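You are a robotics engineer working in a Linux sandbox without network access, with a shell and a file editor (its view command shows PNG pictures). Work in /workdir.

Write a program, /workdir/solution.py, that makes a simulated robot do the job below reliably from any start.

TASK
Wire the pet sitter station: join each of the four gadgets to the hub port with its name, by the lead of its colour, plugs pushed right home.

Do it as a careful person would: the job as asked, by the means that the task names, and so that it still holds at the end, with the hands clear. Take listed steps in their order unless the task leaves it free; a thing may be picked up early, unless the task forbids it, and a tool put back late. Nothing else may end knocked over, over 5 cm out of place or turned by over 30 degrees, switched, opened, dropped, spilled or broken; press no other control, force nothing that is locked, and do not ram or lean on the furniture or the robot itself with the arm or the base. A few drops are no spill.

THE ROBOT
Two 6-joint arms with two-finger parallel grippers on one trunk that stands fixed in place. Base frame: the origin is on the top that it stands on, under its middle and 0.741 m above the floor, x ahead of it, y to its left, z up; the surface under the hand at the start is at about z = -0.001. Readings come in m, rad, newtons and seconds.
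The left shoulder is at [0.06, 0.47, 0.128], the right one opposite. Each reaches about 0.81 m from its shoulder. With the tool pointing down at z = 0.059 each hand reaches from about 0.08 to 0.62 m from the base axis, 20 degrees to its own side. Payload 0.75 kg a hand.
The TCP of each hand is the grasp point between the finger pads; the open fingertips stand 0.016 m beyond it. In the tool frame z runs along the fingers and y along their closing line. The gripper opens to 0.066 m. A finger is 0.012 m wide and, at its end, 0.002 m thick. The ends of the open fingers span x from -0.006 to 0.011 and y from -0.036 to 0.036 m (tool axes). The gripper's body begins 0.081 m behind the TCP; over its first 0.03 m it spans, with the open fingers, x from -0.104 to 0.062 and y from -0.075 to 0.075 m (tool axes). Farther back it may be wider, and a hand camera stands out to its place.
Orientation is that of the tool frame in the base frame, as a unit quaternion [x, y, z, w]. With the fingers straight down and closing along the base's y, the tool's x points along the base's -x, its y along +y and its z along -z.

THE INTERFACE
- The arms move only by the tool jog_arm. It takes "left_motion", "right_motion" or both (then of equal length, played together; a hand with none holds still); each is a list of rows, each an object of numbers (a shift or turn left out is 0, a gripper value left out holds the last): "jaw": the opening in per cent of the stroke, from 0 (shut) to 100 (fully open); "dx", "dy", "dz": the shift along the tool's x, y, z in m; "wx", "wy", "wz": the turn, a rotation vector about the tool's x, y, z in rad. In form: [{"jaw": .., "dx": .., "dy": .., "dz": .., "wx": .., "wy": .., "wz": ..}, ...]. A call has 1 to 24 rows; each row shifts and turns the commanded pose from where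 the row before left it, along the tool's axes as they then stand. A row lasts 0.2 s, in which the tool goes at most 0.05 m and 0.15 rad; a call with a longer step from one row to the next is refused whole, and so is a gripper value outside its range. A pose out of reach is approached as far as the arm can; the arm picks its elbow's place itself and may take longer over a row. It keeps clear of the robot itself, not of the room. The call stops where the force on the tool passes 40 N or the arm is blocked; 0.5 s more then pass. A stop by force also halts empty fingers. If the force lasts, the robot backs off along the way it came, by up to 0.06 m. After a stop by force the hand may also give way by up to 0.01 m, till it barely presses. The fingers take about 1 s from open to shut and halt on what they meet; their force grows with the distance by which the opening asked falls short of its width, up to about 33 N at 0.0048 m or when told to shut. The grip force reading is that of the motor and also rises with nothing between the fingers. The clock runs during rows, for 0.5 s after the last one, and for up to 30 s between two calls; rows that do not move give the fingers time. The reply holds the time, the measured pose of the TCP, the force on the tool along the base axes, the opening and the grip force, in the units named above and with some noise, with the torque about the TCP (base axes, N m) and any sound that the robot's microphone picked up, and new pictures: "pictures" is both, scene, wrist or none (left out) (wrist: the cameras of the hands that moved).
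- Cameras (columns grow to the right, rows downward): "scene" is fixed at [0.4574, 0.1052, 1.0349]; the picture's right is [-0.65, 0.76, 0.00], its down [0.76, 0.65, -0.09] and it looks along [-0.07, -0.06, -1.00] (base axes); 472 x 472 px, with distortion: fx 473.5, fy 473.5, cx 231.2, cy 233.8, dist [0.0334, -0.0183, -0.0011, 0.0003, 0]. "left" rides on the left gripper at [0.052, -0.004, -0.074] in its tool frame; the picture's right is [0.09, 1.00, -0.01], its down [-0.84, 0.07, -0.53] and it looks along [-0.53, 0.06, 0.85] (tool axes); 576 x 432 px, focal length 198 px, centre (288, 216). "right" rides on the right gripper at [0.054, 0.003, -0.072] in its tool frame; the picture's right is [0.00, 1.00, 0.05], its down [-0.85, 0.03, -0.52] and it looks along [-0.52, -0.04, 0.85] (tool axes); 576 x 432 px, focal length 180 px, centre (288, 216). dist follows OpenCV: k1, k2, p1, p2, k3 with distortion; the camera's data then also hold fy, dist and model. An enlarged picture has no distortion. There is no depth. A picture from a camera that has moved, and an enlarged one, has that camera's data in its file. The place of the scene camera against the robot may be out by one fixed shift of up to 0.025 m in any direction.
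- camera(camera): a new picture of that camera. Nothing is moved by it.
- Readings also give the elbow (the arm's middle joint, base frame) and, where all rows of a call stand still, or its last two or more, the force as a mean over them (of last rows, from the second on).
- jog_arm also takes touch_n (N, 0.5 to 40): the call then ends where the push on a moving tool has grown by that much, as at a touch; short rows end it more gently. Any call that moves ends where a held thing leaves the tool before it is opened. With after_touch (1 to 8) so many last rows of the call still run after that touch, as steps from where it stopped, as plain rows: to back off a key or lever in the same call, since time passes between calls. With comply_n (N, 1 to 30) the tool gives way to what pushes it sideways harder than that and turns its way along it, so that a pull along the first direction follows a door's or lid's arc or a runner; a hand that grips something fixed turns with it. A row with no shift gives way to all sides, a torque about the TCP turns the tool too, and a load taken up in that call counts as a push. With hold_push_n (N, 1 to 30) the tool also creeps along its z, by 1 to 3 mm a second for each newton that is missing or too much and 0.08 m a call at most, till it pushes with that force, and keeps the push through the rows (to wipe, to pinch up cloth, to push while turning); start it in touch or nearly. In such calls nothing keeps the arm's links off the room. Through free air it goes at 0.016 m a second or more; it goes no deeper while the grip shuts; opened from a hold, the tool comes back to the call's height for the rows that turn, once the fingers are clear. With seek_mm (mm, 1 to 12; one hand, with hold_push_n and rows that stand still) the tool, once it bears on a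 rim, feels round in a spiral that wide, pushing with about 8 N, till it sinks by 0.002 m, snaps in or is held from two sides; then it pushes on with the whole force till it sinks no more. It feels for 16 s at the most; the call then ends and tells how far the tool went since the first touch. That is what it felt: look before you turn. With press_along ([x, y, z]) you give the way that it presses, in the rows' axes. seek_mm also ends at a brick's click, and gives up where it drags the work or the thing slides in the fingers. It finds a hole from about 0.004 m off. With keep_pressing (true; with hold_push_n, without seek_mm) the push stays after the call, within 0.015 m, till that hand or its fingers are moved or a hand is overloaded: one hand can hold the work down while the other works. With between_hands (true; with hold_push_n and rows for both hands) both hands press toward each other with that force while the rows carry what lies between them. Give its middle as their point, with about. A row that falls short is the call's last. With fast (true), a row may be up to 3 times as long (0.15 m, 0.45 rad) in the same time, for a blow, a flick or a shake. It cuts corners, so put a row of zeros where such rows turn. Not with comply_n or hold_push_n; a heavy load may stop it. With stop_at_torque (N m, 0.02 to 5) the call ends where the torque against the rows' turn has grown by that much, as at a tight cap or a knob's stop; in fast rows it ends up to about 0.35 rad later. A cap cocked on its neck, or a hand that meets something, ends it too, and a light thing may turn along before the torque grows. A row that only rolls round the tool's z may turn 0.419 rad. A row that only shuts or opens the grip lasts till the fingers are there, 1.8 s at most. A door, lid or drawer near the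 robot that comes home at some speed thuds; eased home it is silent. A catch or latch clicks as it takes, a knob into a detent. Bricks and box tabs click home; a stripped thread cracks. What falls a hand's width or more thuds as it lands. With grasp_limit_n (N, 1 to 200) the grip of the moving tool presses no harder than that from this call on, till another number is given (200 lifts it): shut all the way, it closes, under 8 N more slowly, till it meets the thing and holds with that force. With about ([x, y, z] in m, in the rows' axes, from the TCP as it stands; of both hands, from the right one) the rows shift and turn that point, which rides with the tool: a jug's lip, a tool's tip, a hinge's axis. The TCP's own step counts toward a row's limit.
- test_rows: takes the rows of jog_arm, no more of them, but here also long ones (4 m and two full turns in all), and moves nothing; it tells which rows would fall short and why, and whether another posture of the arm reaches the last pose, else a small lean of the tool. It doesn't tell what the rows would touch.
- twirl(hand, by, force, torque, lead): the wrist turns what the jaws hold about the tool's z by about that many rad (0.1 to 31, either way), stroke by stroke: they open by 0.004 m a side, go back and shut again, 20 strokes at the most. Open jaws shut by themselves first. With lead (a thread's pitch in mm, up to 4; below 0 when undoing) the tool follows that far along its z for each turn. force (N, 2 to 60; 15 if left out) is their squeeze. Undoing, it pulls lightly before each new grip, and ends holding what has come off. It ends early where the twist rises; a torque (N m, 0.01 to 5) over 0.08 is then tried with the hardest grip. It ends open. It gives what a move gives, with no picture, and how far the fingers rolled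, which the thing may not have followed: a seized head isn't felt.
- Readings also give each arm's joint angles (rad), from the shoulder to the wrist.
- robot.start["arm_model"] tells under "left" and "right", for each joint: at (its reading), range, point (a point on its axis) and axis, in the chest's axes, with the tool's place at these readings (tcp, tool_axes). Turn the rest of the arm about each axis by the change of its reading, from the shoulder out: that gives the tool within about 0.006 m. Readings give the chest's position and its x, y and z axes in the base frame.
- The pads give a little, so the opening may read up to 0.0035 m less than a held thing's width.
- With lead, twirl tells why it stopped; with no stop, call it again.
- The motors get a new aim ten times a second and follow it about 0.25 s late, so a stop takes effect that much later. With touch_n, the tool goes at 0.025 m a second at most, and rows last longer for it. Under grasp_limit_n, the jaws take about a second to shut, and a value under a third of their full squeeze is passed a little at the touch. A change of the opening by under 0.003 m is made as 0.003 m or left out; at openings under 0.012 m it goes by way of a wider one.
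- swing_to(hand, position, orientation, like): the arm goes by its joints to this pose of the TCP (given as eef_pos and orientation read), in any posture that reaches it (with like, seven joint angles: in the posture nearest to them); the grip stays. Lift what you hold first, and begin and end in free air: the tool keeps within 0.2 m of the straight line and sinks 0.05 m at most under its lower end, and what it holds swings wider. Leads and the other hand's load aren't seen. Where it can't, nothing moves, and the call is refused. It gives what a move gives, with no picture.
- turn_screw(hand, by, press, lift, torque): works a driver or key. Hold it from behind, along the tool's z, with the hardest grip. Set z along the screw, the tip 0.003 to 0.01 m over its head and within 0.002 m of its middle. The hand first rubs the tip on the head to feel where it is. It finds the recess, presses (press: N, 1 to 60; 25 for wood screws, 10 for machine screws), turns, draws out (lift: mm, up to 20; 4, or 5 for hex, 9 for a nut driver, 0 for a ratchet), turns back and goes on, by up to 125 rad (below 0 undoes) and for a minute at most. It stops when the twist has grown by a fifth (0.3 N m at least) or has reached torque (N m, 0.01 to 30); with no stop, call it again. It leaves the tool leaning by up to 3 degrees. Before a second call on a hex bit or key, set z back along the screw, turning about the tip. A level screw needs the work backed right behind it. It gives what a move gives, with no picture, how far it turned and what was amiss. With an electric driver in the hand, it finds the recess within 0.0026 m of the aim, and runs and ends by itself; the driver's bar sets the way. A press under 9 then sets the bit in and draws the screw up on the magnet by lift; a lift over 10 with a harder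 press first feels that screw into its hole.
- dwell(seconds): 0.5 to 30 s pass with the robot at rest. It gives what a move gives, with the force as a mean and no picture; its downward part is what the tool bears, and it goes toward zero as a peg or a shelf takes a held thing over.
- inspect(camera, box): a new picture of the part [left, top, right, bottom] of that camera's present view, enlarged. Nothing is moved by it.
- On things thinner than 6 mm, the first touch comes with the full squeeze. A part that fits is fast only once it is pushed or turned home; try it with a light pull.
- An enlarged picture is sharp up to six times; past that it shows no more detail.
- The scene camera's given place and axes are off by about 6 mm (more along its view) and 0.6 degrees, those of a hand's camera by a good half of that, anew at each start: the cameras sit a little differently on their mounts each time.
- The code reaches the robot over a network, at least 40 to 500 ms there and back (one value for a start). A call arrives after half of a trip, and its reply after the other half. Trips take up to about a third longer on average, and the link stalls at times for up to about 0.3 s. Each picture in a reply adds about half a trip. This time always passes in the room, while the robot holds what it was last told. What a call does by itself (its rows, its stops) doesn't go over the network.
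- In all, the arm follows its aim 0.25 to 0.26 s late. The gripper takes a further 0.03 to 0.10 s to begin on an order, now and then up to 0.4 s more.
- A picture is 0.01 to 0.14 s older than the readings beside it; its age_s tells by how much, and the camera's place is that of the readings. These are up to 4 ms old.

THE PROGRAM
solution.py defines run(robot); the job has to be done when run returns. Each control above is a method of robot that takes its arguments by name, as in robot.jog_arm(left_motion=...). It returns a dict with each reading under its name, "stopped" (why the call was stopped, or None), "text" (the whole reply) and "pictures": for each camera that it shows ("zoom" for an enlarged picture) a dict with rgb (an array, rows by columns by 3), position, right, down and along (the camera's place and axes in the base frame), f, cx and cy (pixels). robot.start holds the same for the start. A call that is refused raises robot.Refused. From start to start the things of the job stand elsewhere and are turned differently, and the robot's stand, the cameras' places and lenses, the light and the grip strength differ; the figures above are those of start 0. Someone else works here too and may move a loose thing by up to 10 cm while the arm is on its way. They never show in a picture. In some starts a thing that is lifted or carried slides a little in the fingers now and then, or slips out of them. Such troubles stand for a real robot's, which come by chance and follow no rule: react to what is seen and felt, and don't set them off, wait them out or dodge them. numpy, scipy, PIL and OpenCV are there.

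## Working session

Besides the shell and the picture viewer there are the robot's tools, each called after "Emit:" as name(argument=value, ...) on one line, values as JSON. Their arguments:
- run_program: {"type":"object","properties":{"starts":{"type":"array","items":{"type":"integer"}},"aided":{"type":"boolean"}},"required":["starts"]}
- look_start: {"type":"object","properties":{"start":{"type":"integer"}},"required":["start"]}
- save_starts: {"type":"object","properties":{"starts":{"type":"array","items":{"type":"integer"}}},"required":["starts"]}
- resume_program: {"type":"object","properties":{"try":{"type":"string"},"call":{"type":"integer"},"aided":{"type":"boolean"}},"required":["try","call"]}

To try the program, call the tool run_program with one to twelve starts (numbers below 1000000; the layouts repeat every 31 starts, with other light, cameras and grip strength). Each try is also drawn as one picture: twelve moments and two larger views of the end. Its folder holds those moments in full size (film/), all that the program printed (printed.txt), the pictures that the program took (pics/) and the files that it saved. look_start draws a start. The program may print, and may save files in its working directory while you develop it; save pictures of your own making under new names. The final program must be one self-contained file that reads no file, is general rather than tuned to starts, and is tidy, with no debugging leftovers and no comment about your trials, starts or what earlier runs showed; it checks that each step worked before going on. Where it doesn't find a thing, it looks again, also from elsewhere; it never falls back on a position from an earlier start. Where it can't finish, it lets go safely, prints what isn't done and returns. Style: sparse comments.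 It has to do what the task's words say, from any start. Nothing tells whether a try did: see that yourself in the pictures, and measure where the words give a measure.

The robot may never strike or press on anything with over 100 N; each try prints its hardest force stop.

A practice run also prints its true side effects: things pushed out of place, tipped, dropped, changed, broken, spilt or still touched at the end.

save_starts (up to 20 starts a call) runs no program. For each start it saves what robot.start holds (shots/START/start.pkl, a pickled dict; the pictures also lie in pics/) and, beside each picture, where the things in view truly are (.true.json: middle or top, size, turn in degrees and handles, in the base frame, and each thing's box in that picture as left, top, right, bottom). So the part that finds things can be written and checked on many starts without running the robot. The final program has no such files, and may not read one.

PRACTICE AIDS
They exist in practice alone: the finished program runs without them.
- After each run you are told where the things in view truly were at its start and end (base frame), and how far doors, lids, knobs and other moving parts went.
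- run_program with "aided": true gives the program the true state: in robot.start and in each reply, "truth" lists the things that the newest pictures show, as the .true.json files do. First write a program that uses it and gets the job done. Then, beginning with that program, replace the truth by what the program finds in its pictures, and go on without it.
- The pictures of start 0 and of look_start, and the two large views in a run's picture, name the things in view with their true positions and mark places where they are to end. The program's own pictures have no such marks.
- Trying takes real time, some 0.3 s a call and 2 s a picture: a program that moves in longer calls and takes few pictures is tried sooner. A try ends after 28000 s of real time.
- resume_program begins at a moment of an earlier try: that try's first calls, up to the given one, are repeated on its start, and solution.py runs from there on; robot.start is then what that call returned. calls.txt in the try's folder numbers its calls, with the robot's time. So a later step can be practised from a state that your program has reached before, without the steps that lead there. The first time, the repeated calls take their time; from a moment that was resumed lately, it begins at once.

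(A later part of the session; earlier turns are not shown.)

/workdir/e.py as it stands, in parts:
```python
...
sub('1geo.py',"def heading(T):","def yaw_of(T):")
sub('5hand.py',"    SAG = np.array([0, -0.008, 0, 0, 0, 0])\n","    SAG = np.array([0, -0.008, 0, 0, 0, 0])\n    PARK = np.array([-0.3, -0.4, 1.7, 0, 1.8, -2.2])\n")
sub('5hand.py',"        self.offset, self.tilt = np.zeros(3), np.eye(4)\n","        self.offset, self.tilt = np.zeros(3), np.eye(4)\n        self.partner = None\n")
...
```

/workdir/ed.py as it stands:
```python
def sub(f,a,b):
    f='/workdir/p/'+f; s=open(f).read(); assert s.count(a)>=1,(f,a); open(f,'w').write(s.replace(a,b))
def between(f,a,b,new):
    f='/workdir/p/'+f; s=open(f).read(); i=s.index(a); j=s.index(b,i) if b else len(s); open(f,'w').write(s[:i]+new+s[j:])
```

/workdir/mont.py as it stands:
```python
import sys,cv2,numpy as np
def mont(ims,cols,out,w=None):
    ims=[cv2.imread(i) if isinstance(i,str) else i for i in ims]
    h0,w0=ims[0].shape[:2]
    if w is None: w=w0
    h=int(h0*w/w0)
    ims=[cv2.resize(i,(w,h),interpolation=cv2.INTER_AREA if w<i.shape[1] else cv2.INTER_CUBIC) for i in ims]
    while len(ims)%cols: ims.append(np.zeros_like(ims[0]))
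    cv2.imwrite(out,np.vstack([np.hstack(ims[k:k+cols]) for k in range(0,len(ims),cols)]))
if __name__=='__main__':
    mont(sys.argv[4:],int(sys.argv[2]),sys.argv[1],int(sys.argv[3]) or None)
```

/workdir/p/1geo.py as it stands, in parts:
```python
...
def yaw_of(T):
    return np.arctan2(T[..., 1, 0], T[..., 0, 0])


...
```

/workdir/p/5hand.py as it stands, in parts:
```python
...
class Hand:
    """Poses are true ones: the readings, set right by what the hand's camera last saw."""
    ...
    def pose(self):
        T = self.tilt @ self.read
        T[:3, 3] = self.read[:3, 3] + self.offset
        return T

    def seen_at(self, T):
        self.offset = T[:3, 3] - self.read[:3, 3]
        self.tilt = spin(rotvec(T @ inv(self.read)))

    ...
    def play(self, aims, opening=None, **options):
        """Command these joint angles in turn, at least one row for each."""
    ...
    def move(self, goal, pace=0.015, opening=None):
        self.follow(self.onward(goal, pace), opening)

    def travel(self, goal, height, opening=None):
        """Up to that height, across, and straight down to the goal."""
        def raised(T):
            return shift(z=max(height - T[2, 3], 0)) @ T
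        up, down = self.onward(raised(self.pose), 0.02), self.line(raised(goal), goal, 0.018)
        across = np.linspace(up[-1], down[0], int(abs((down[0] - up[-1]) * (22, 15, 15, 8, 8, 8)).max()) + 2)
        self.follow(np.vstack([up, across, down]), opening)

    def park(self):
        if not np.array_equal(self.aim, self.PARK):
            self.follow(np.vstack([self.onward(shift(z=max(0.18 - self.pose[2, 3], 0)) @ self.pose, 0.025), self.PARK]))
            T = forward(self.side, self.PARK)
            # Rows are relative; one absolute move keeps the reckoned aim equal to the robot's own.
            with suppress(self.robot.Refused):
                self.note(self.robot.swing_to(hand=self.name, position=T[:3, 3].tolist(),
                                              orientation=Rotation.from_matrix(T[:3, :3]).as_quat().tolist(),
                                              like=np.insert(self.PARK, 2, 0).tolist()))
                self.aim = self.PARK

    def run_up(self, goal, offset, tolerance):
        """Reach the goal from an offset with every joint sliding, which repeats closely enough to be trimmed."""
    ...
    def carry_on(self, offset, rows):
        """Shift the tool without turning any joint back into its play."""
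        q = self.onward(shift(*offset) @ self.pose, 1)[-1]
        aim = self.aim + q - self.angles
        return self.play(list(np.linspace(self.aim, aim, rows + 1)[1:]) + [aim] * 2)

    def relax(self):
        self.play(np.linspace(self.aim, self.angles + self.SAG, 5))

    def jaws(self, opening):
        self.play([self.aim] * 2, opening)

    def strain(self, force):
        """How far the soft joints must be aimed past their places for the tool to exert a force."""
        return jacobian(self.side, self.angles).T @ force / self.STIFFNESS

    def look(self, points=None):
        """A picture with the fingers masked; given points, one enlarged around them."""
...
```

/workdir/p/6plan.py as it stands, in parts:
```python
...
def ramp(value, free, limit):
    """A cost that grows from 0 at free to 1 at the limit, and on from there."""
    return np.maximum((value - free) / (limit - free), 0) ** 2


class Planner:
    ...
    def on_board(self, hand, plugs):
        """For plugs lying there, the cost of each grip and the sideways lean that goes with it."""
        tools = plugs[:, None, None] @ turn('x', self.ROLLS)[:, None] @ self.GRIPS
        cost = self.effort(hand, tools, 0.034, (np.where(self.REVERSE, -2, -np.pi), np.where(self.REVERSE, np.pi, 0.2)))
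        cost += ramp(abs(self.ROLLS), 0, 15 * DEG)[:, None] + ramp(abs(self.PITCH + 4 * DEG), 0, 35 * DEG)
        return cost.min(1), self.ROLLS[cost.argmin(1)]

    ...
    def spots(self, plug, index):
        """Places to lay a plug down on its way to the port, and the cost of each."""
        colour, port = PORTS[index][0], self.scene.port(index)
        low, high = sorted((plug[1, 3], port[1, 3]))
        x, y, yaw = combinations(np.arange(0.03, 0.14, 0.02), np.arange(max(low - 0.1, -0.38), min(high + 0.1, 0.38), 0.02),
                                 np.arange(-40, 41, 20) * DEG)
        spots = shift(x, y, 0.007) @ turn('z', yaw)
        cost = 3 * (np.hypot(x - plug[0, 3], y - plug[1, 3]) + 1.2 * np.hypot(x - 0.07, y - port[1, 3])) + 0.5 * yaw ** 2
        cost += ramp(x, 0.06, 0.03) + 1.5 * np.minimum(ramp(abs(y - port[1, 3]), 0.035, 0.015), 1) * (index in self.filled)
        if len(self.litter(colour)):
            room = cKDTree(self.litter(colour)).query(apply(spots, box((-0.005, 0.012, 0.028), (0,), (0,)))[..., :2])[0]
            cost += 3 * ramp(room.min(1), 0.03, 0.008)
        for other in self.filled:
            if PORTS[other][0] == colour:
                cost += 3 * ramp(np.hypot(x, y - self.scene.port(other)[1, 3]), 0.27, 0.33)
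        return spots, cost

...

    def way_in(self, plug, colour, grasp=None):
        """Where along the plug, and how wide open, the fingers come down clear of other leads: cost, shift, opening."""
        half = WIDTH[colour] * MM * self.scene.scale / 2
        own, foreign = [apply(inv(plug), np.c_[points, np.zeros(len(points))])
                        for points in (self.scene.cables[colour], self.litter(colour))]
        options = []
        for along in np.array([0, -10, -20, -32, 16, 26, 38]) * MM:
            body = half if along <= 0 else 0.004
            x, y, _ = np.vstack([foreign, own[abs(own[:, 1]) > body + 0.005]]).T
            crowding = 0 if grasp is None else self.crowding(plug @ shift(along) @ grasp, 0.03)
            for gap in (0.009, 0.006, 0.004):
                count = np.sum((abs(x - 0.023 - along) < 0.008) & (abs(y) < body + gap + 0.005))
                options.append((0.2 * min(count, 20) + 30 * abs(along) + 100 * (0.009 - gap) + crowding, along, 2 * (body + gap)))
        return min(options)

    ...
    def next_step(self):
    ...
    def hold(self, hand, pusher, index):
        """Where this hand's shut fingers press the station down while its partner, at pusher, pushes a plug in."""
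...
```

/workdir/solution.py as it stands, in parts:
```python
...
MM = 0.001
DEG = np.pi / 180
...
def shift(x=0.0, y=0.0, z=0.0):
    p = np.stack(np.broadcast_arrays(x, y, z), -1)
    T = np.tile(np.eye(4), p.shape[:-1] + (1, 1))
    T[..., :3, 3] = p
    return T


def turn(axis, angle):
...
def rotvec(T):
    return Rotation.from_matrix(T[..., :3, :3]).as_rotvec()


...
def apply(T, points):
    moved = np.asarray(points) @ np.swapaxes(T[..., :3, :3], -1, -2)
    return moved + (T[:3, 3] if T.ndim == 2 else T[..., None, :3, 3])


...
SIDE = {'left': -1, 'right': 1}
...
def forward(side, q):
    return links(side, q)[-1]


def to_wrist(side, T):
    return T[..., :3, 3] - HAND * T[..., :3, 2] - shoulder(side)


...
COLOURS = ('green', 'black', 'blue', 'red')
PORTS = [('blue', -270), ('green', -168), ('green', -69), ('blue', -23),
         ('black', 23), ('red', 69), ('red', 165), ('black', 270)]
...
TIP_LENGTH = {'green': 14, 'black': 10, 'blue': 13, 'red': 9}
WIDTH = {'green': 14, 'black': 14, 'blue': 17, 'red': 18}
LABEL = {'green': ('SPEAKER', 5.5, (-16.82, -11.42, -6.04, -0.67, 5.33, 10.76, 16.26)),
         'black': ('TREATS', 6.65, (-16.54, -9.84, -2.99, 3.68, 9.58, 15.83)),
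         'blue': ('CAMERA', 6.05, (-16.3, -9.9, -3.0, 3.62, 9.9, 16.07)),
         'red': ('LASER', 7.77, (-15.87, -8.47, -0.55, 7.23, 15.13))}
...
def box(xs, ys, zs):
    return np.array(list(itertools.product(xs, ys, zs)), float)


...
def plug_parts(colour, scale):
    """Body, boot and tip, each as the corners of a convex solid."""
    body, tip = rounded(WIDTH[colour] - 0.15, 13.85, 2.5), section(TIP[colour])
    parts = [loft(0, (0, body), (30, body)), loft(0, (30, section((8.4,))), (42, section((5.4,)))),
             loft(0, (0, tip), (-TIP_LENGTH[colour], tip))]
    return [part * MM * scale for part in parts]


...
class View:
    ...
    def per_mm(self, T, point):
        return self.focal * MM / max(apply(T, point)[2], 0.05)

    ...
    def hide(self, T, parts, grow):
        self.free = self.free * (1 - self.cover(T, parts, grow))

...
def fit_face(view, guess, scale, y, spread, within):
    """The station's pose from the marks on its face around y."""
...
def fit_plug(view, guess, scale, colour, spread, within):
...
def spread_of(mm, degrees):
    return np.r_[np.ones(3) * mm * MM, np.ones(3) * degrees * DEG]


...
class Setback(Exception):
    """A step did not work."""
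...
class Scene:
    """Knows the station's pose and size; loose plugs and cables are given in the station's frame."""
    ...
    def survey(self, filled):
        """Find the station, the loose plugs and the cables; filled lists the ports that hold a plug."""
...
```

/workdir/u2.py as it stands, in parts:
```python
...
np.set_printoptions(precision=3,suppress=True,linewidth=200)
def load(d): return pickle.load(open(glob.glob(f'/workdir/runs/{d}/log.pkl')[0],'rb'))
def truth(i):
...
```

```bash
cd /workdir && cat > p/7job.py <<'E'


# ---------------------------------------------------------------- the job

class Job:
    ROUNDS = 36
    HOLDING_FORCE = 28
    LOOKING_OPENING = 0.036

    def __init__(self, robot):
        self.scene = Scene(robot)
        self.hands = left, right = [Hand(robot, name) for name in SIDE]
        left.partner, right.partner = right, left
        self.planner = Planner(self.scene, self.hands)
        self.filled = self.planner.filled
        self.held = None

    def height(self, z):
        return self.scene.station[2, 3] + z

    def locate(self, hand, view, y, spread, within):
        """Set the hand's pose right by the marks on the station's face."""
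        station = self.scene.station
        seen, quality = fit_face(view, inv(hand.pose @ hand.mount) @ station, self.scene.scale, y, spread, within)
        mark(TS=seen, s=self.scene.scale); was = hand.pose  #DBG
        if quality > 0.65:
            hand.seen_at(station @ inv(seen) @ inv(hand.mount))
        say('#' * bool(quality > 0.65) + 'face %.2f' % quality, six(inv(was) @ hand.pose))  #DBG
        return quality > 0.65

    def take_bearings(self, hand):
        for y in np.array([0.22, 0.27, 0.16]) * -hand.side:
            hand.travel(self.scene.station @ shift(0.08, y, 0.09) @ turn('x', np.pi), self.height(0.18))
            if self.locate(hand, hand.look(), y, spread_of(12, 3), 35):
                say('bearings', hand.name, hand.offset / MM, six(hand.tilt)[3:])  #DBG
                return hand.park()
        raise Setback(f'the {hand.name} camera does not find the ports')

    def see_plug(self, step, plug, spread, within):
        """Where the lying plug is, as the hand's camera sees it."""
        hand = step.hand
        view = hand.look(apply(plug, box((-15 - within, 45 + within), (-12 - within, 12 + within), (0,)) * MM))
        camera = hand.pose @ hand.mount
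        seen, quality = fit_plug(view, inv(camera) @ plug, self.scene.scale, step.colour, spread, within)
        mark(TP=seen, col=step.colour, s=self.scene.scale); say('#' * bool(quality > 0.65) + 'plug %.2f' % quality, six(inv(plug) @ camera @ seen))  #DBG
        if quality < 0.5:
            raise Setback(f'the {step.colour} plug is not where it was')
        middle = camera @ seen @ shift(0.02)
        hand.offset[2] -= middle[2, 3] - plug[2, 3]
        return shift(*middle[:2, 3], plug[2, 3]) @ turn('z', yaw_of(middle)) @ shift(-0.02)

    def pick(self, step):
        hand, plug = step.hand, self.scene.station @ step.plug
        grasp, width = turn('x', step.take) @ step.grip, WIDTH[step.colour] * MM * self.scene.scale
        _, along, opening = self.planner.way_in(step.plug, step.colour, grasp)
        hand.travel(shift(z=0.04) @ plug @ grasp, self.height(0.17), self.LOOKING_OPENING)
        self.locate(hand, hand.look(), step.plug[1, 3], spread_of(5, 2), 14)
        plug = self.see_plug(step, plug, spread_of((7, 7, 4), (2, 2, 6)), 18)
        hand.move(shift(z=0.02) @ plug @ grasp, 0.007)
        plug = self.see_plug(step, plug, spread_of(3, (2, 2, 4)), 6)
        hand.play([hand.aim], opening)
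        hand.run_up(shift(z=0.016) @ plug @ shift(along) @ grasp, (0, 0, 0.008), 0.0012)
        hand.carry_on((0, 0, (plug @ grasp - hand.pose)[2, 3]), 4)
        if along:
            hand.jaws(width + 0.012)
        for _ in range(3):
            error = (inv(plug) @ hand.pose @ inv(grasp) @ shift(0.023))[:3, 3] - (0.023, 0, 0)
            say('#at', error / MM, hand.force)  #DBG
            if (abs(error) < (0.002, 0.003, 0.0015)).all():
                break
            hand.move(plug @ grasp, 0.005)
        hand.jaws(0)
        self.held = inv(step.grip)
        say('grip in %d/%d width %+.1f' % (along / MM, opening / MM, (hand.opening - width) / MM), error / MM)  #DBG
        if not -0.006 < hand.opening - width < 0.0006:
            hand.look()  #DBG
            self.release(step)
            raise Setback(f'no clean grip on the {step.colour} plug')

    def release(self, step):
        self.held = None
        step.hand.jaws(WIDTH[step.colour] * MM + 0.012)
        step.hand.move(shift(z=0.04) @ step.hand.pose, 0.01)

    def lay_down(self, step):
        hand, goal = step.hand, self.scene.station @ step.spot @ turn('x', step.leave) @ step.grip
        hand.travel(shift(z=0.015) @ goal, self.height(0.1))
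        hand.move(goal, 0.005)
        say('laid', six(inv(goal) @ hand.pose), hand.force, '%.1f' % (hand.opening / MM))  #DBG
        self.release(step)

    def steady_station(self, step):
        """The other hand presses the station down, or it would slide away from the plug."""
        hand = step.hand.partner
        pusher = self.scene.port(step.port) @ turn('x', step.leave) @ step.grip
        goal = self.scene.station @ self.planner.hold(hand, pusher, step.port)
        hand.travel(shift(z=0.02) @ goal, self.height(0.18), 0)
        free = hand.force
        for _ in range(16):
            hand.carry_on((0, 0, -0.005), 1)
            if hand.force[2] - free[2] > 7:
                break
        else:
            raise Setback("the station's top is not where it was")
        for _ in range(3):
            hand.play([hand.aim + hand.strain(0.8 * (hand.force - (0, 0, self.HOLDING_FORCE)))] * 3)
        say('#held down', (hand.pose - goal)[:3, 3] / MM, hand.force)  #DBG

    def see_tip(self, step, within=6):
        """The held plug's tip in the port's frame, from one picture of both."""
        hand, scale, port = step.hand, self.scene.scale, self.scene.station @ self.scene.port(step.port)
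        margin = 14 + within
        view = hand.look(np.vstack([apply(port, box((0,), (-margin, margin), (-margin, margin + 7)) * MM),
                                    apply(hand.pose @ self.held, box((0, 44), (-10, 10), (0,)) * MM)]))
        seen, quality = fit_plug(view, inv(hand.mount) @ self.held, scale, step.colour, spread_of((3, 1, 3), (2, 5, 2)), within)
        mark(TP=seen, col=step.colour, s=self.scene.scale)  #DBG
        if quality < 0.45:
            raise Setback(f'the {step.colour} plug does not show in the fingers')
        self.held = hand.mount @ seen
        view.hide(seen, plug_parts(step.colour, scale), view.per_mm(seen, np.zeros(3)))
        if not self.locate(hand, view, PORTS[step.port][1] * MM * scale, spread_of(within / 3, within / 10), within + 2):
            raise Setback('the port does not show')
        self.tip = inv(port) @ hand.pose @ self.held @ shift(-TIP_LENGTH[step.colour] * MM * scale); self.quality = quality  #DBG
        return apply(inv(port) @ hand.pose @ self.held, (-TIP_LENGTH[step.colour] * MM * scale, 0, 0))

    def facing(self, step, tip):
        """The tool's pose that holds the plug straight, with its tip at that place in the port's frame."""
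        plug = self.scene.port(step.port) @ shift(*tip) @ shift(TIP_LENGTH[step.colour] * MM * self.scene.scale)
        return self.scene.station @ plug @ turn('x', step.leave) @ inv(self.held)

    def line_up(self, step, aim):
        """Bring the tip just in front of the hole, aim (y, z) off its middle."""
        hand, axes = step.hand, self.scene.station[:3, :3]
        target = np.r_[0.003, aim]
        hand.move(self.facing(step, np.r_[0.009, aim]), 0.005)
        tip = self.see_tip(step)
        goal = self.facing(step, target)
        for _ in range(4):
            hand.run_up(goal, 0.006 * axes[:, 0], 0.0005)
            tip = self.see_tip(step)
            say(' line %.2f' % self.quality, six(self.tip), six(step.grip @ self.held), '%.4f' % norm(to_wrist(hand.side, hand.read)))  #DBG
            if norm(tip[1:] - aim) < 0.0006:
                break
            goal = shift(*axes @ (target - tip)) @ hand.pose
        return tip

    def push(self, step, tip):
        """Push ever harder till the plug snaps home. Returns whether it did, and where the tip got to."""
        hand, axes = step.hand, self.scene.station[:3, :3]
        length = TIP_LENGTH[step.colour] * MM * self.scene.scale
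        free, line = hand.force, hand.pose[:3, 3]
        hand.carry_on(-(tip[0] + 0.004) * axes[:, 0], 4)
        tip, snapped = self.see_tip(step), False
        trail = ['0:%.1f,%.1f,%.1f' % tuple(tip / MM)]  #DBG
        for force in (4, 7, 10, 13, 16, 19, 22, 25, 28, 30):
            drift = (hand.pose[:3, 3] - line) @ axes
            wanted = free + axes @ np.r_[force, np.clip(1500 * drift[1:], -4, 4)]
            aim = hand.aim + hand.strain(0.9 * (hand.force - wanted))
            reply = hand.play([(hand.aim + aim) / 2] + [aim] * 4)
            snapped |= 'snap' in str(reply.get('heard'))
            tip = self.see_tip(step)
            trail.append('%d:%.1f,%.1f,%.1f' % (force, *tip / MM) + '*' * snapped)  #DBG
            say('#push', force, six(self.tip), (hand.force - free) @ axes, '%d' % (norm(forward(hand.side, aim)[:3, 3] - hand.read[:3, 3]) / MM), reply.get('heard'))  #DBG
            home = tip[0] + length < (0.002 if snapped else 0.0005 if force >= 25 else -1)
            if home or force >= 13 and tip[0] > -0.002 or norm(tip[1:]) > 0.004:
                break
        say(' push', ' '.join(trail), home)  #DBG
        hand.relax()
        return home, tip

    def plug_in(self, step):
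        hand = step.hand
        hand.travel(self.facing(step, (0.025, 0, 0.003)), self.height(0.11))
        self.see_tip(step, 14)
        self.steady_station(step)
        self.see_tip(step)
        for aim in np.array([(0, 0), (0, -1), (0, 1), (0, -2), (0, 2)]) * MM:
            home, tip = self.push(step, self.line_up(step, aim))
            if home:
                self.filled.add(step.port)
                return self.release(step)
            self.withdraw(step)
            self.see_tip(step)
        raise Setback(f'the {step.colour} plug does not go in')

    def withdraw(self, step):
        hand = step.hand
        tip = apply(inv(self.scene.station) @ hand.pose @ self.held, (-TIP_LENGTH[step.colour] * MM, 0, 0))
        if tip[0] < 0.008:
            hand.move(shift(*(0.01 - tip[0]) * self.scene.station[:3, 0]) @ hand.pose, 0.004)

    def stand_clear(self, step=None):
        """Lay down a plug that is still held and take both hands away."""
        if self.held is not None:
            with suppress(Setback):
                if step.hand.opening > 0.005:
                    step.hand.relax()
                    self.withdraw(step)
                    self.lay_down(self.planner.resting_place(step))
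            if self.held is not None:
                with suppress(Setback):
                    self.release(step)
        for hand in (step.hand, step.hand.partner) if step else self.hands:
            for _ in range(3):
                with suppress(Setback):
                    hand.park()
                    break

    def work(self):
        lost = list(self.hands)
        self.stand_clear()
        for _ in range(self.ROUNDS):
            step = None
            try:
                self.scene.survey(self.filled)
                snapshot(self)  #DBG
                if len(self.filled) == len(PORTS):
                    break
                while lost:
                    self.take_bearings(lost[-1])
                    lost.pop()
                step = self.planner.next_step()
                if step is None:
                    break
                say('==', describe(step))  #DBG
                self.pick(step)
                if step.spot is None:
                    self.plug_in(step)
                else:
                    self.lay_down(step)
            except Setback as setback:
                print(f'Trying again: {setback}.')
                say('!!', setback)  #DBG
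                self.planner.setbacks += [step] if step else []
                if len(self.planner.setbacks) > MAXFAIL: break  #DBG
            self.stand_clear(step)

    def report(self):
        missing = [index for index in range(len(PORTS)) if index not in self.filled]
        for index in missing:
            colour, y = PORTS[index]
            print(f"Not done: the {colour} lead is not in the {'hub' if abs(y) < 100 else 'gadget'}'s {LABEL[colour][0]} port.")
        if not missing:
            print('All four leads are plugged in.')


def run(robot):
    robot = begin(robot)  #DBG
    job = Job(robot)
    robot.hands = job.hands  #DBG
    try:
        job.work()
    finally:
        robot.save()  #DBG
        job.report()
E
python3 - <<'E'
from ed import *
sub('6plan.py',"    def way_in(self",'''    def resting_place(self, step):
        """The step that lays the held plug down near its port."""
        spots, cost = self.spots(self.scene.port(step.port), step.port)
        efforts, rolls = self.on_board(step.hand, spots)
        g = abs(self.GRIPS - step.grip).sum((1, 2)).argmin()
        s = (cost + np.minimum(efforts[:, g], 1e3)).argmin()
        return step._replace(spot=spots[s], leave=rolls[s, g])

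    def way_in(self''')
sub('6plan.py'," + 1.5 * np.minimum(ramp(abs(y - port[1, 3]), 0.035, 0.015), 1) * (index in self.filled)","")
sub('5hand.py',"        if not np.array_equal(self.aim, self.PARK):\n","        if not np.array_equal(self.aim, self.PARK):\n            if abs(self.aim - self.angles).max() > 0.035:\n                self.relax()\n")
E
cat > p/rec.py <<'E'
import pickle
np.set_printoptions(precision=1,suppress=True,linewidth=200)
MAXFAIL=5
def six(T): return np.r_[T[:3,3]/MM,rotvec(T)/DEG].round(1)
class Rec:
    def __init__(s,robot): s.r=robot; s.start=robot.start; s.Refused=robot.Refused; s.log=[('start',{},robot.start,None)]; s.hands=[]; s.f=open('log.txt','w'); s.n=0
    def __getattr__(s,n):
        def f(**k):
            r=getattr(s.r,n)(**k); s.log.append((n,k,r,{h.name:dict(aim=h.aim.copy(),mount=h.mount,opening=h.opening,offset=h.offset.copy(),tilt=h.tilt) for h in s.hands}))
            if r.get('heard') and r['heard']!='snap': s.say('SOUND',r['heard'])
            return r
        return f
    def say(s,*a): print('%d'%(len(s.log)-1),*a,file=s.f,flush=True)
    def save(s):
        for n,k,r,_ in s.log[1:]:
            for p in r.get('pictures',{}).values(): p['jpg']=cv2.imencode('.jpg',p.pop('rgb')[...,::-1],[cv2.IMWRITE_JPEG_QUALITY,97])[1]
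        pickle.dump(s.log,open('log.pkl','wb'))
def begin(robot):
    global REC; REC=Rec(robot); return REC
def say(*a): REC.say(*a)
def mark(**k): list(REC.log[-1][2]['pictures'].values())[0].update(k)
def describe(st):
    g=np.argmin(abs(Planner.GRIPS-st.grip).sum((1,2)))
    return 't%d %s%d (%d,%d,%d) '%(REC.log[-1][2].get('time',0),st.colour,st.port,*six(st.plug)[[0,1,5]])+'%s%s%d/%d/%d'%(st.hand.name[0].upper(),'r' if Planner.REVERSE[g] else '',round(Planner.PITCH[g]/DEG),round(st.take/DEG),round(st.leave/DEG))+('' if st.spot is None else ' >(%d,%d,%d)'%tuple(six(st.spot)[[0,1,5]]))
def snapshot(job):
    sc=job.scene; im=np.ascontiguousarray(sc.rgb[...,::-1].astype('u1'))
    for c,P in [(c,P) for c in COLOURS for P in sc.loose[c]]+[(PORTS[i][0],sc.port(i)) for i in job.filled]:
        for part in plug_parts(c,sc.scale): cv2.polylines(im,[cv2.convexHull((apply(P,part)[:,1::-1]*1000+(500,80)).round().astype('i4'))],True,(0,255,255),1)
    cv2.putText(im,str(len(REC.log)-1),(5,25),0,0.9,(255,255,255),2); cv2.imwrite('survey%02d.jpg'%REC.n,im); REC.n+=1
    mark(state=dict(station=sc.station.copy(),scale=sc.scale,camera=sc.camera,loose=dict(sc.loose),cables=dict(sc.cables),filled=set(job.filled)))
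    say('#survey q%.2f s%.3f'%(sc.q[0],sc.scale),six(sc.station),sc.scores[-4:])
E
cat > mk <<'E'
#!/bin/bash
cd /workdir; cat p/[1-8]*.py p/rec.py > solution.py; python3 -c "import solution" && echo built
E
cat > lg <<'E'
#!/bin/bash
# ./lg [-a] RUN...  (-a: with the # lines)
F='^[0-9]* #'; if [ "$1" = -a ]; then F='^$'; shift; fi
for r in "$@"; do for d in /workdir/runs/$r; do echo "## ${d##*/}"; grep -v "$F" $d/log.txt | tr -s ' ' | sed 's/\[ /[/g; s/ \]/]/g; s/\. / /g; s/\.\]/]/g; s/-0 /0 /g'; done; done
E
python3 - <<'E'
s=open('u2.py').read()
s=s.replace("def load(d): return pickle.load(open(glob.glob(f'/workdir/runs/{d}/log.pkl')[0],'rb'))","""def say(*a): pass
def mark(**k): pass
def load(d):
    L=pickle.load(open(glob.glob(f'/workdir/runs/{d}/log.pkl')[0],'rb'))
    for n,k,r,_ in L:
        for p in r.get('pictures',{}).values():
            if 'jpg' in p: p['rgb']=cv2.imdecode(p['jpg'],1)[...,::-1]
    return L""")
open('u2.py','w').write(s)
E
chmod +x mk lg; ./mk
```

```text
built
```

Emit:
run_program(starts=[16,4,25], aided=true)

```text
start 16: the program ran to its end; ended at 757 s after 438 calls; force stops 0; side effects: sitter board is still touched; picture: runs/016_start16/film.png
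truly, at the start (base frame, m): green lead middle [0.347, -0.325, 0.006]; green plug middle [0.224, -0.318, 0.01], turned 21.0 degrees; green plug middle [0.331, -0.197, 0.01], turned 23.0 degrees; black lead middle [0.431, -0.075, 0.006]; black plug middle [0.307, -0.082, 0.01], turned 67.0 degrees; black plug middle [0.356, 0.01, 0.01], turned 81.0 degrees; blue lead middle [0.455, 0.145, 0.006]; blue plug middle [0.334, 0.08, 0.01], turned 77.0 degrees; blue plug middle [0.38, 0.227, 0.01], turned 117.0 degrees; red lead middle [0.451, 0.36, 0.006]; red plug middle [0.337, 0.26, 0.01], turned 112.0 degrees; red plug middle [0.363, 0.447, 0.01], turned 103.0 degrees; pet sitter station middle [0.191, 0.057, 0.061], turned 84.0 degrees; wiring board middle [0.311, 0.045, -0.002], turned 84.0 degrees
truly, at the end (base frame, m): green lead middle [0.373, -0.076, 0.008]; green plug middle [0.275, -0.226, 0.01], turned 128.0 degrees; green plug middle [0.299, 0.002, 0.012], turned 93.0 degrees; black lead middle [0.376, 0.119, 0.026]; black plug middle [0.437, 0.28, 0.012], turned 20.0 degrees; black plug middle [0.363, 0.044, 0.01], turned -168.0 degrees; blue lead middle [0.357, -0.115, 0.022]; blue plug middle [0.243, -0.221, 0.042], turned 80.0 degrees; blue plug middle [0.295, 0.014, 0.041], turned 81.0 degrees; red lead middle [0.388, 0.185, 0.019]; red plug middle [0.312, 0.102, 0.042], turned 83.0 degrees; red plug middle [0.381, 0.168, 0.016], turned 142.0 degrees; wiring board middle [0.31, 0.045, -0.002], turned 84.0 degrees; pet sitter station middle [0.237, 0.047, 0.061], turned 79.0 degrees; ironing board middle [0.594, -0.755, -0.308], turned 174.0 degrees
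Trying again: right arm stopped: stopped in row 4 (right hand): the arm was blocked; the commanded pose is now the measured one.
Trying again: right arm stopped: stopped in row 4 (right hand): the arm was blocked; the commanded pose is now the measured one.
Trying again: right arm stopped: stopped in row 3 (right hand): the arm was blocked; the commanded pose is now the measured one.
Trying again: left arm stopped: stopped in row 4 (left hand): the arm was blocked; the commanded pose is now the measured one.
Trying again: the black plug does not show in the fingers.
Trying again: the red plug is not where it was.
Not done: the green lead is not in the gadget's SPEAKER port.
Not done: the green lead is not in the hub's SPEAKER port.
Not done: the blue lead is not in the hub's CAMERA port.
Not done: the black lead is not in the hub's TREATS port.
Not done: the red lead is not in the hub's LASER port.
Not done: the red lead is not in the gadget's LASER port.
Not done: the black lead is not in the gadget's TREATS port.

start 4: the program ran to its end; ended at 1219 s after 744 calls; force stops 0; side effects: sitter station was pushed out of place; sitter camera lead a is still touched; picture: runs/016_start4/film.png
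truly, at the start (base frame, m): green lead middle [0.462, -0.282, 0.005]; green plug middle [0.311, -0.303, 0.009], turned 109.0 degrees; green plug middle [0.417, -0.211, 0.009], turned 75.0 degrees; black lead middle [0.478, -0.045, 0.005]; black plug middle [0.404, -0.136, 0.009], turned 92.0 degrees; black plug middle [0.364, -0.02, 0.009], turned 133.0 degrees; blue lead middle [0.496, 0.15, 0.005]; blue plug middle [0.39, 0.087, 0.009], turned 126.0 degrees; blue plug middle [0.422, 0.146, 0.009], turned 146.0 degrees; red lead middle [0.511, 0.322, 0.005]; red plug middle [0.377, 0.233, 0.009], turned 114.0 degrees; red plug middle [0.452, 0.429, 0.009], turned 79.0 degrees; pet sitter station middle [0.262, 0.049, 0.058], turned 84.0 degrees; wiring board middle [0.381, 0.037, -0.003], turned 84.0 degrees
truly, at the end (base frame, m): green lead middle [0.355, -0.21, 0.026]; green plug middle [0.258, -0.275, 0.039], turned 63.0 degrees; green plug middle [0.301, -0.193, 0.039], turned -117.0 degrees; black lead middle [0.434, -0.094, 0.022]; black plug middle [0.35, -0.246, 0.014], turned 108.0 degrees; black plug middle [0.45, 0.085, 0.039], turned 59.0 degrees; blue lead middle [0.406, -0.233, 0.03]; blue plug middle [0.342, -0.247, 0.037], turned 66.0 degrees; blue plug middle [0.321, -0.156, 0.04], turned 60.0 degrees; red lead middle [0.44, -0.07, 0.033]; red plug middle [0.363, -0.079, 0.039], turned -115.0 degrees; red plug middle [0.405, -0.004, 0.038], turned 55.0 degrees; pet sitter station middle [0.282, -0.11, 0.058], turned 62.0 degrees; wiring board middle [0.38, 0.037, -0.003], turned 84.0 degrees
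Trying again: right arm stopped: stopped in row 1 (right hand): the arm was blocked; the commanded pose is now the measured one.
Trying again: no clean grip on the blue plug.
Trying again: no clean grip on the blue plug.
Trying again: no clean grip on the blue plug.
Trying again: the blue plug does not show in the fingers.
Trying again: the blue plug is not where it was.
Not done: the blue lead is not in the gadget's CAMERA port.

start 25: the program ran to its end; ended at 891 s after 465 calls; force stops 0; side effects: none; picture: runs/016_start25/film.png
truly, at the start (base frame, m): green lead middle [0.451, -0.278, 0.006]; green plug middle [0.353, -0.372, 0.01], turned 114.0 degrees; green plug middle [0.341, -0.232, 0.01], turned 78.0 degrees; black lead middle [0.442, -0.049, 0.006]; black plug middle [0.364, -0.154, 0.01], turned 135.0 degrees; black plug middle [0.343, -0.055, 0.01], turned 139.0 degrees; blue lead middle [0.458, 0.119, 0.006]; blue plug middle [0.352, 0.017, 0.01], turned 132.0 degrees; blue plug middle [0.372, 0.14, 0.01], turned 122.0 degrees; red lead middle [0.442, 0.286, 0.006]; red plug middle [0.317, 0.224, 0.01], turned 105.0 degrees; red plug middle [0.363, 0.378, 0.01], turned 64.0 degrees; pet sitter station middle [0.216, 0.023, 0.059], turned 89.0 degrees; wiring board middle [0.336, 0.021, -0.001], turned 89.0 degrees
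truly, at the end (base frame, m): green lead middle [0.384, -0.212, 0.015]; green plug middle [0.266, -0.134, 0.041], turned 88.0 degrees; green plug middle [0.337, -0.221, 0.01], turned 97.0 degrees; black lead middle [0.387, 0.175, 0.035]; black plug middle [0.318, 0.044, 0.019], turned 120.0 degrees; black plug middle [0.276, 0.274, 0.04], turned 89.0 degrees; blue lead middle [0.36, -0.115, 0.024]; blue plug middle [0.265, -0.229, 0.041], turned 89.0 degrees; blue plug middle [0.269, 0.001, 0.041], turned 87.0 degrees; red lead middle [0.356, 0.098, 0.036]; red plug middle [0.273, 0.088, 0.042], turned 90.0 degrees; red plug middle [0.275, 0.175, 0.04], turned 85.0 degrees; wiring board middle [0.335, 0.021, -0.001], turned 89.0 degrees; pet sitter station middle [0.214, 0.024, 0.059], turned 89.0 degrees; tea towel middle [0.605, -0.744, 0.136], its own corners [[0.774, -0.854, 0.134], [0.773, -0.85, 0.136], [0.766, -0.851, 0.137], [0.761, -0.851, 0.139]], 27% lying open
Trying again: the green plug is not where it was.
Trying again: the green plug is not where it was.
Trying again: the port does not show.
Trying again: the green plug is not where it was.
Trying again: the black plug is not where it was.
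Trying again: the black plug is not where it was.
Not done: the green lead is not in the hub's SPEAKER port.
Not done: the black lead is not in the hub's TREATS port.
```

```bash
cd /workdir; ./lg 016_start25 016_start16 | grep -v " line " | cut -c1-170; python3 - <<'E'
from u2 import *
ims=[cv2.imread(f) for f in sorted(glob.glob('runs/016_start25/survey*.jpg'))]
mont(ims[:15],3,'v/m.png',660)
E
```

```text
## 016_start25
11 bearings right [-6.2 3.4 1.7] [-1.5 -2 1.7]
16 bearings left [-8.5 12.3 3.9] [-0.2 0.3 0.6]
18 == t46 red6 (85,367,-25) L-4/20/0
21 face 0.38 [0 0 0 0 0 -0]
32 grip in 0/34 width -0.4 [0.6 0 5.4]
60 push 0:2.9,0.2,0.0 4:1.7,0.1,0.1 7:0.6,0.2,0.0 10:0.0,0.1,0.1 13:-0.4,0.1,0.1 False
82 push 0:-0.5,0.5,-0.3 4:-1.0,0.4,-0.2 7:-2.0,0.3,-0.2 10:-2.7,0.1,-0.2 13:-2.8,0.1,-0.2 16:-6.3,0.1,0.2 19:-8.0,-0.0,0.2* True
94 == t0 red5 (42,199,-4) L-12/0/0
104 grip in 0/34 width -1.3 [-0.3 0.1 0.3]
132 push 0:-0.9,0.2,0.6 4:-1.9,0.3,0.5 7:-2.7,0.1,0.1 10:-3.7,-0.3,0.0 13:-8.4,-0.2,-0.0* True
144 == t0 black7 (77,-87,49) L-20/0/0
157 grip in 0/31 width -1.4 [0.8 1.5 1.8]
188 push 0:-1.5,-0.4,-0.4 4:-2.9,-0.3,-0.3 7:-3.5,-0.3,-0.5 10:-4.6,0.0,-0.4 13:-4.9,0.0,-0.3 16:-5.9,0.0,-0.3 19:-10.8,-0.1,-0.4* True
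200 == t0 green1 (91,-399,23) R-12/-20/0
214 grip in -10/31 width -1.4 [-9.1 2.8 5.3]
256 push 0:-1.6,-0.5,-0.2 4:-2.6,-0.4,-0.1 7:-6.3,-0.4,-0.2 10:-7.0,-0.3,-0.2 13:-7.2,-0.3,-0.2 16:-7.2,-0.3,-0.2 19:-7.3,-0.3,-0.1 22:-7.3,-0.3,-0.2 25:-7.3,-0.4,-0.1 28
268 == t0 green2 (73,-231,9) R-8/0/0
272 plug 0.46 [7.6 -0.8 13.4 3.8 -2 0.9]
272 !! the green plug is not where it was
277 == t0 green2 (73,-231,9) R-16/0/0
281 plug 0.43 [8.7 -0.9 12.1 3.4 -2.3 1]
281 !! the green plug is not where it was
286 == t0 blue3 (101,114,31) L-4/0/0
297 grip in 0/33 width -1.5 [-0.3 -0.3 -0.9]
336 push 0:-1.7,0.2,-0.1 4:-3.8,-0.3,-0.1 7:-5.2,-0.2,-0.0 10:-5.2,-0.2,0.0 13:-7.3,-0.3,-0.0 16:-7.9,-0.4,-0.1 19:-12.4,-0.4,-0.2* True
348 == t0 black4 (129,-44,75) L-8/0/0
358 grip in 0/31 width -1.4 [-0.5 0.2 0.3]
360 face 0.25 [0 0 0 0 0 0]
360 !! the port does not show
363 laid [-0.4 2.2 -2.4 -0.7 0.2 -0.1] [-0.1 -0.7 1.9] 11.8
372 == t0 green2 (73,-232,8) R-24/0/0
376 plug 0.50 [-10 -1.7 -4.1 -0.2 -0.4 -0.3]
378 plug 0.46 [-1.2 0.4 1.7 0 0.7 -0.2]
378 !! the green plug is not where it was
383 == t0 blue0 (85,-7,10) R-8/10/0
398 grip in 26/26 width -0.9 [11.3 -6.6 1.4]
439 push 0:-2.6,-0.2,-0.3 4:-3.6,0.0,-0.3 7:-6.2,-0.1,-0.3 10:-6.8,-0.2,-0.2 13:-6.6,-0.1,-0.2 16:-6.7,-0.1,-0.2 19:-6.8,-0.1,-0.2 22:-11.4,-0.3,-0.1* True
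451 == t0 black4 (49,14,31) L-16/0/0
454 face 0.55 [0 0 0 0 0 -0]
455 plug 0.33 [0.5 -1.1 -4.3 -1.9 0.7 -4]
455 !! the black plug is not where it was
461 == t0 black4 (49,14,31) L0/0/0
464 face 0.42 [0 0 0 0 0 0]
465 plug 0.38 [1.6 -2.6 0.8 2 -1.3 -0.5]
465 !! the black plug is not where it was
## 016_start16
11 bearings right [-11.9 -12.3 4] [-2.8 -2.1 0.2]
16 bearings left [-10.7 3.2 3.3] [0.1 -0.6 -0.6]
18 == t42 green2 (115,-227,-60) R-8/0/0
31 grip in 0/31 width -1.2 [0.8 0.5 -0.4]
68 !! right arm stopped: stopped in row 4 (right hand): the arm was blocked; the commanded pose is now the measured one
72 laid [-3.3 0.8 -2.4 0 -0.2 -0.2] [-1.4 -2.6 3.7] 12.5
83 == t0 blue0 (82,39,-7) R-4/10/0
99 grip in 0/34 width -0.4 [1.9 0.4 1.7]
139 push 0:-1.9,-0.1,-0.4 4:-2.0,-0.1,-0.4 7:-2.9,0.0,-0.4 10:-4.2,0.1,-0.2 13:-5.0,0.2,-0.3 16:-4.9,0.2,-0.3 19:-5.0,0.2,-0.3 22:-8.0,-0.1,0.3 25:-8.2,-0.0,0.0 28:-12.0,
151 == t0 blue3 (129,67,-66) R-20/10/0
154 face 0.48 [0 0 0 0 0 0]
164 grip in 0/34 width -0.7 [0.1 0.5 2.6]
198 !! right arm stopped: stopped in row 4 (right hand): the arm was blocked; the commanded pose is now the measured one
211 == t0 black4 (68,-121,-17) R-12/0/10
222 grip in 0/31 width -1.2 [0.4 0.5 -0.3]
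267 push 0:-0.9,0.6,-4.5 4:-1.1,0.2,-3.9 7:-1.1,-0.1,-3.8 10:-1.4,-0.7,-3.0 13:-1.4,-0.7,-2.9 False
302 !! right arm stopped: stopped in row 3 (right hand): the arm was blocked; the commanded pose is now the measured one
315 == t0 red5 (54,213,23) L-8/0/0
327 grip in 0/35 width -1.1 [1.1 -1.5 0.7]
370 !! left arm stopped: stopped in row 4 (left hand): the arm was blocked; the commanded pose is now the measured one
387 == t0 black7 (2,18,-6) L-12/0/10
399 grip in 0/31 width -1.2 [0.3 0.5 1.3]
401 !! the black plug does not show in the fingers
404 laid [-1 0 2.6 0.4 -0.2 -0.1] [-0.1 -1.1 0.5] 12.5
411 == t0 red6 (-5,395,-58) Lr12/0/0 >(110,161,0)
413 face 0.12 [0 0 0 0 0 -0]
421 grip in 0/35 width -1.1 [0.8 1 1.5]
424 laid [-2.3 -2 -2.6 0.5 -0.7 -0] [-0.4 -1.3 6.5] 16.5
432 == t0 red6 (90,141,154) L-4/10/0
435 face 0.37 [0 0 0 0 0 -0]
436 plug 0.59 [-13.5 0.9 -19.9 -0.4 -0.6 -2.5]
438 plug 0.45 [-10.4 1.8 1.6 0 -0.4 4.6]
438 !! the red plug is not where it was
```

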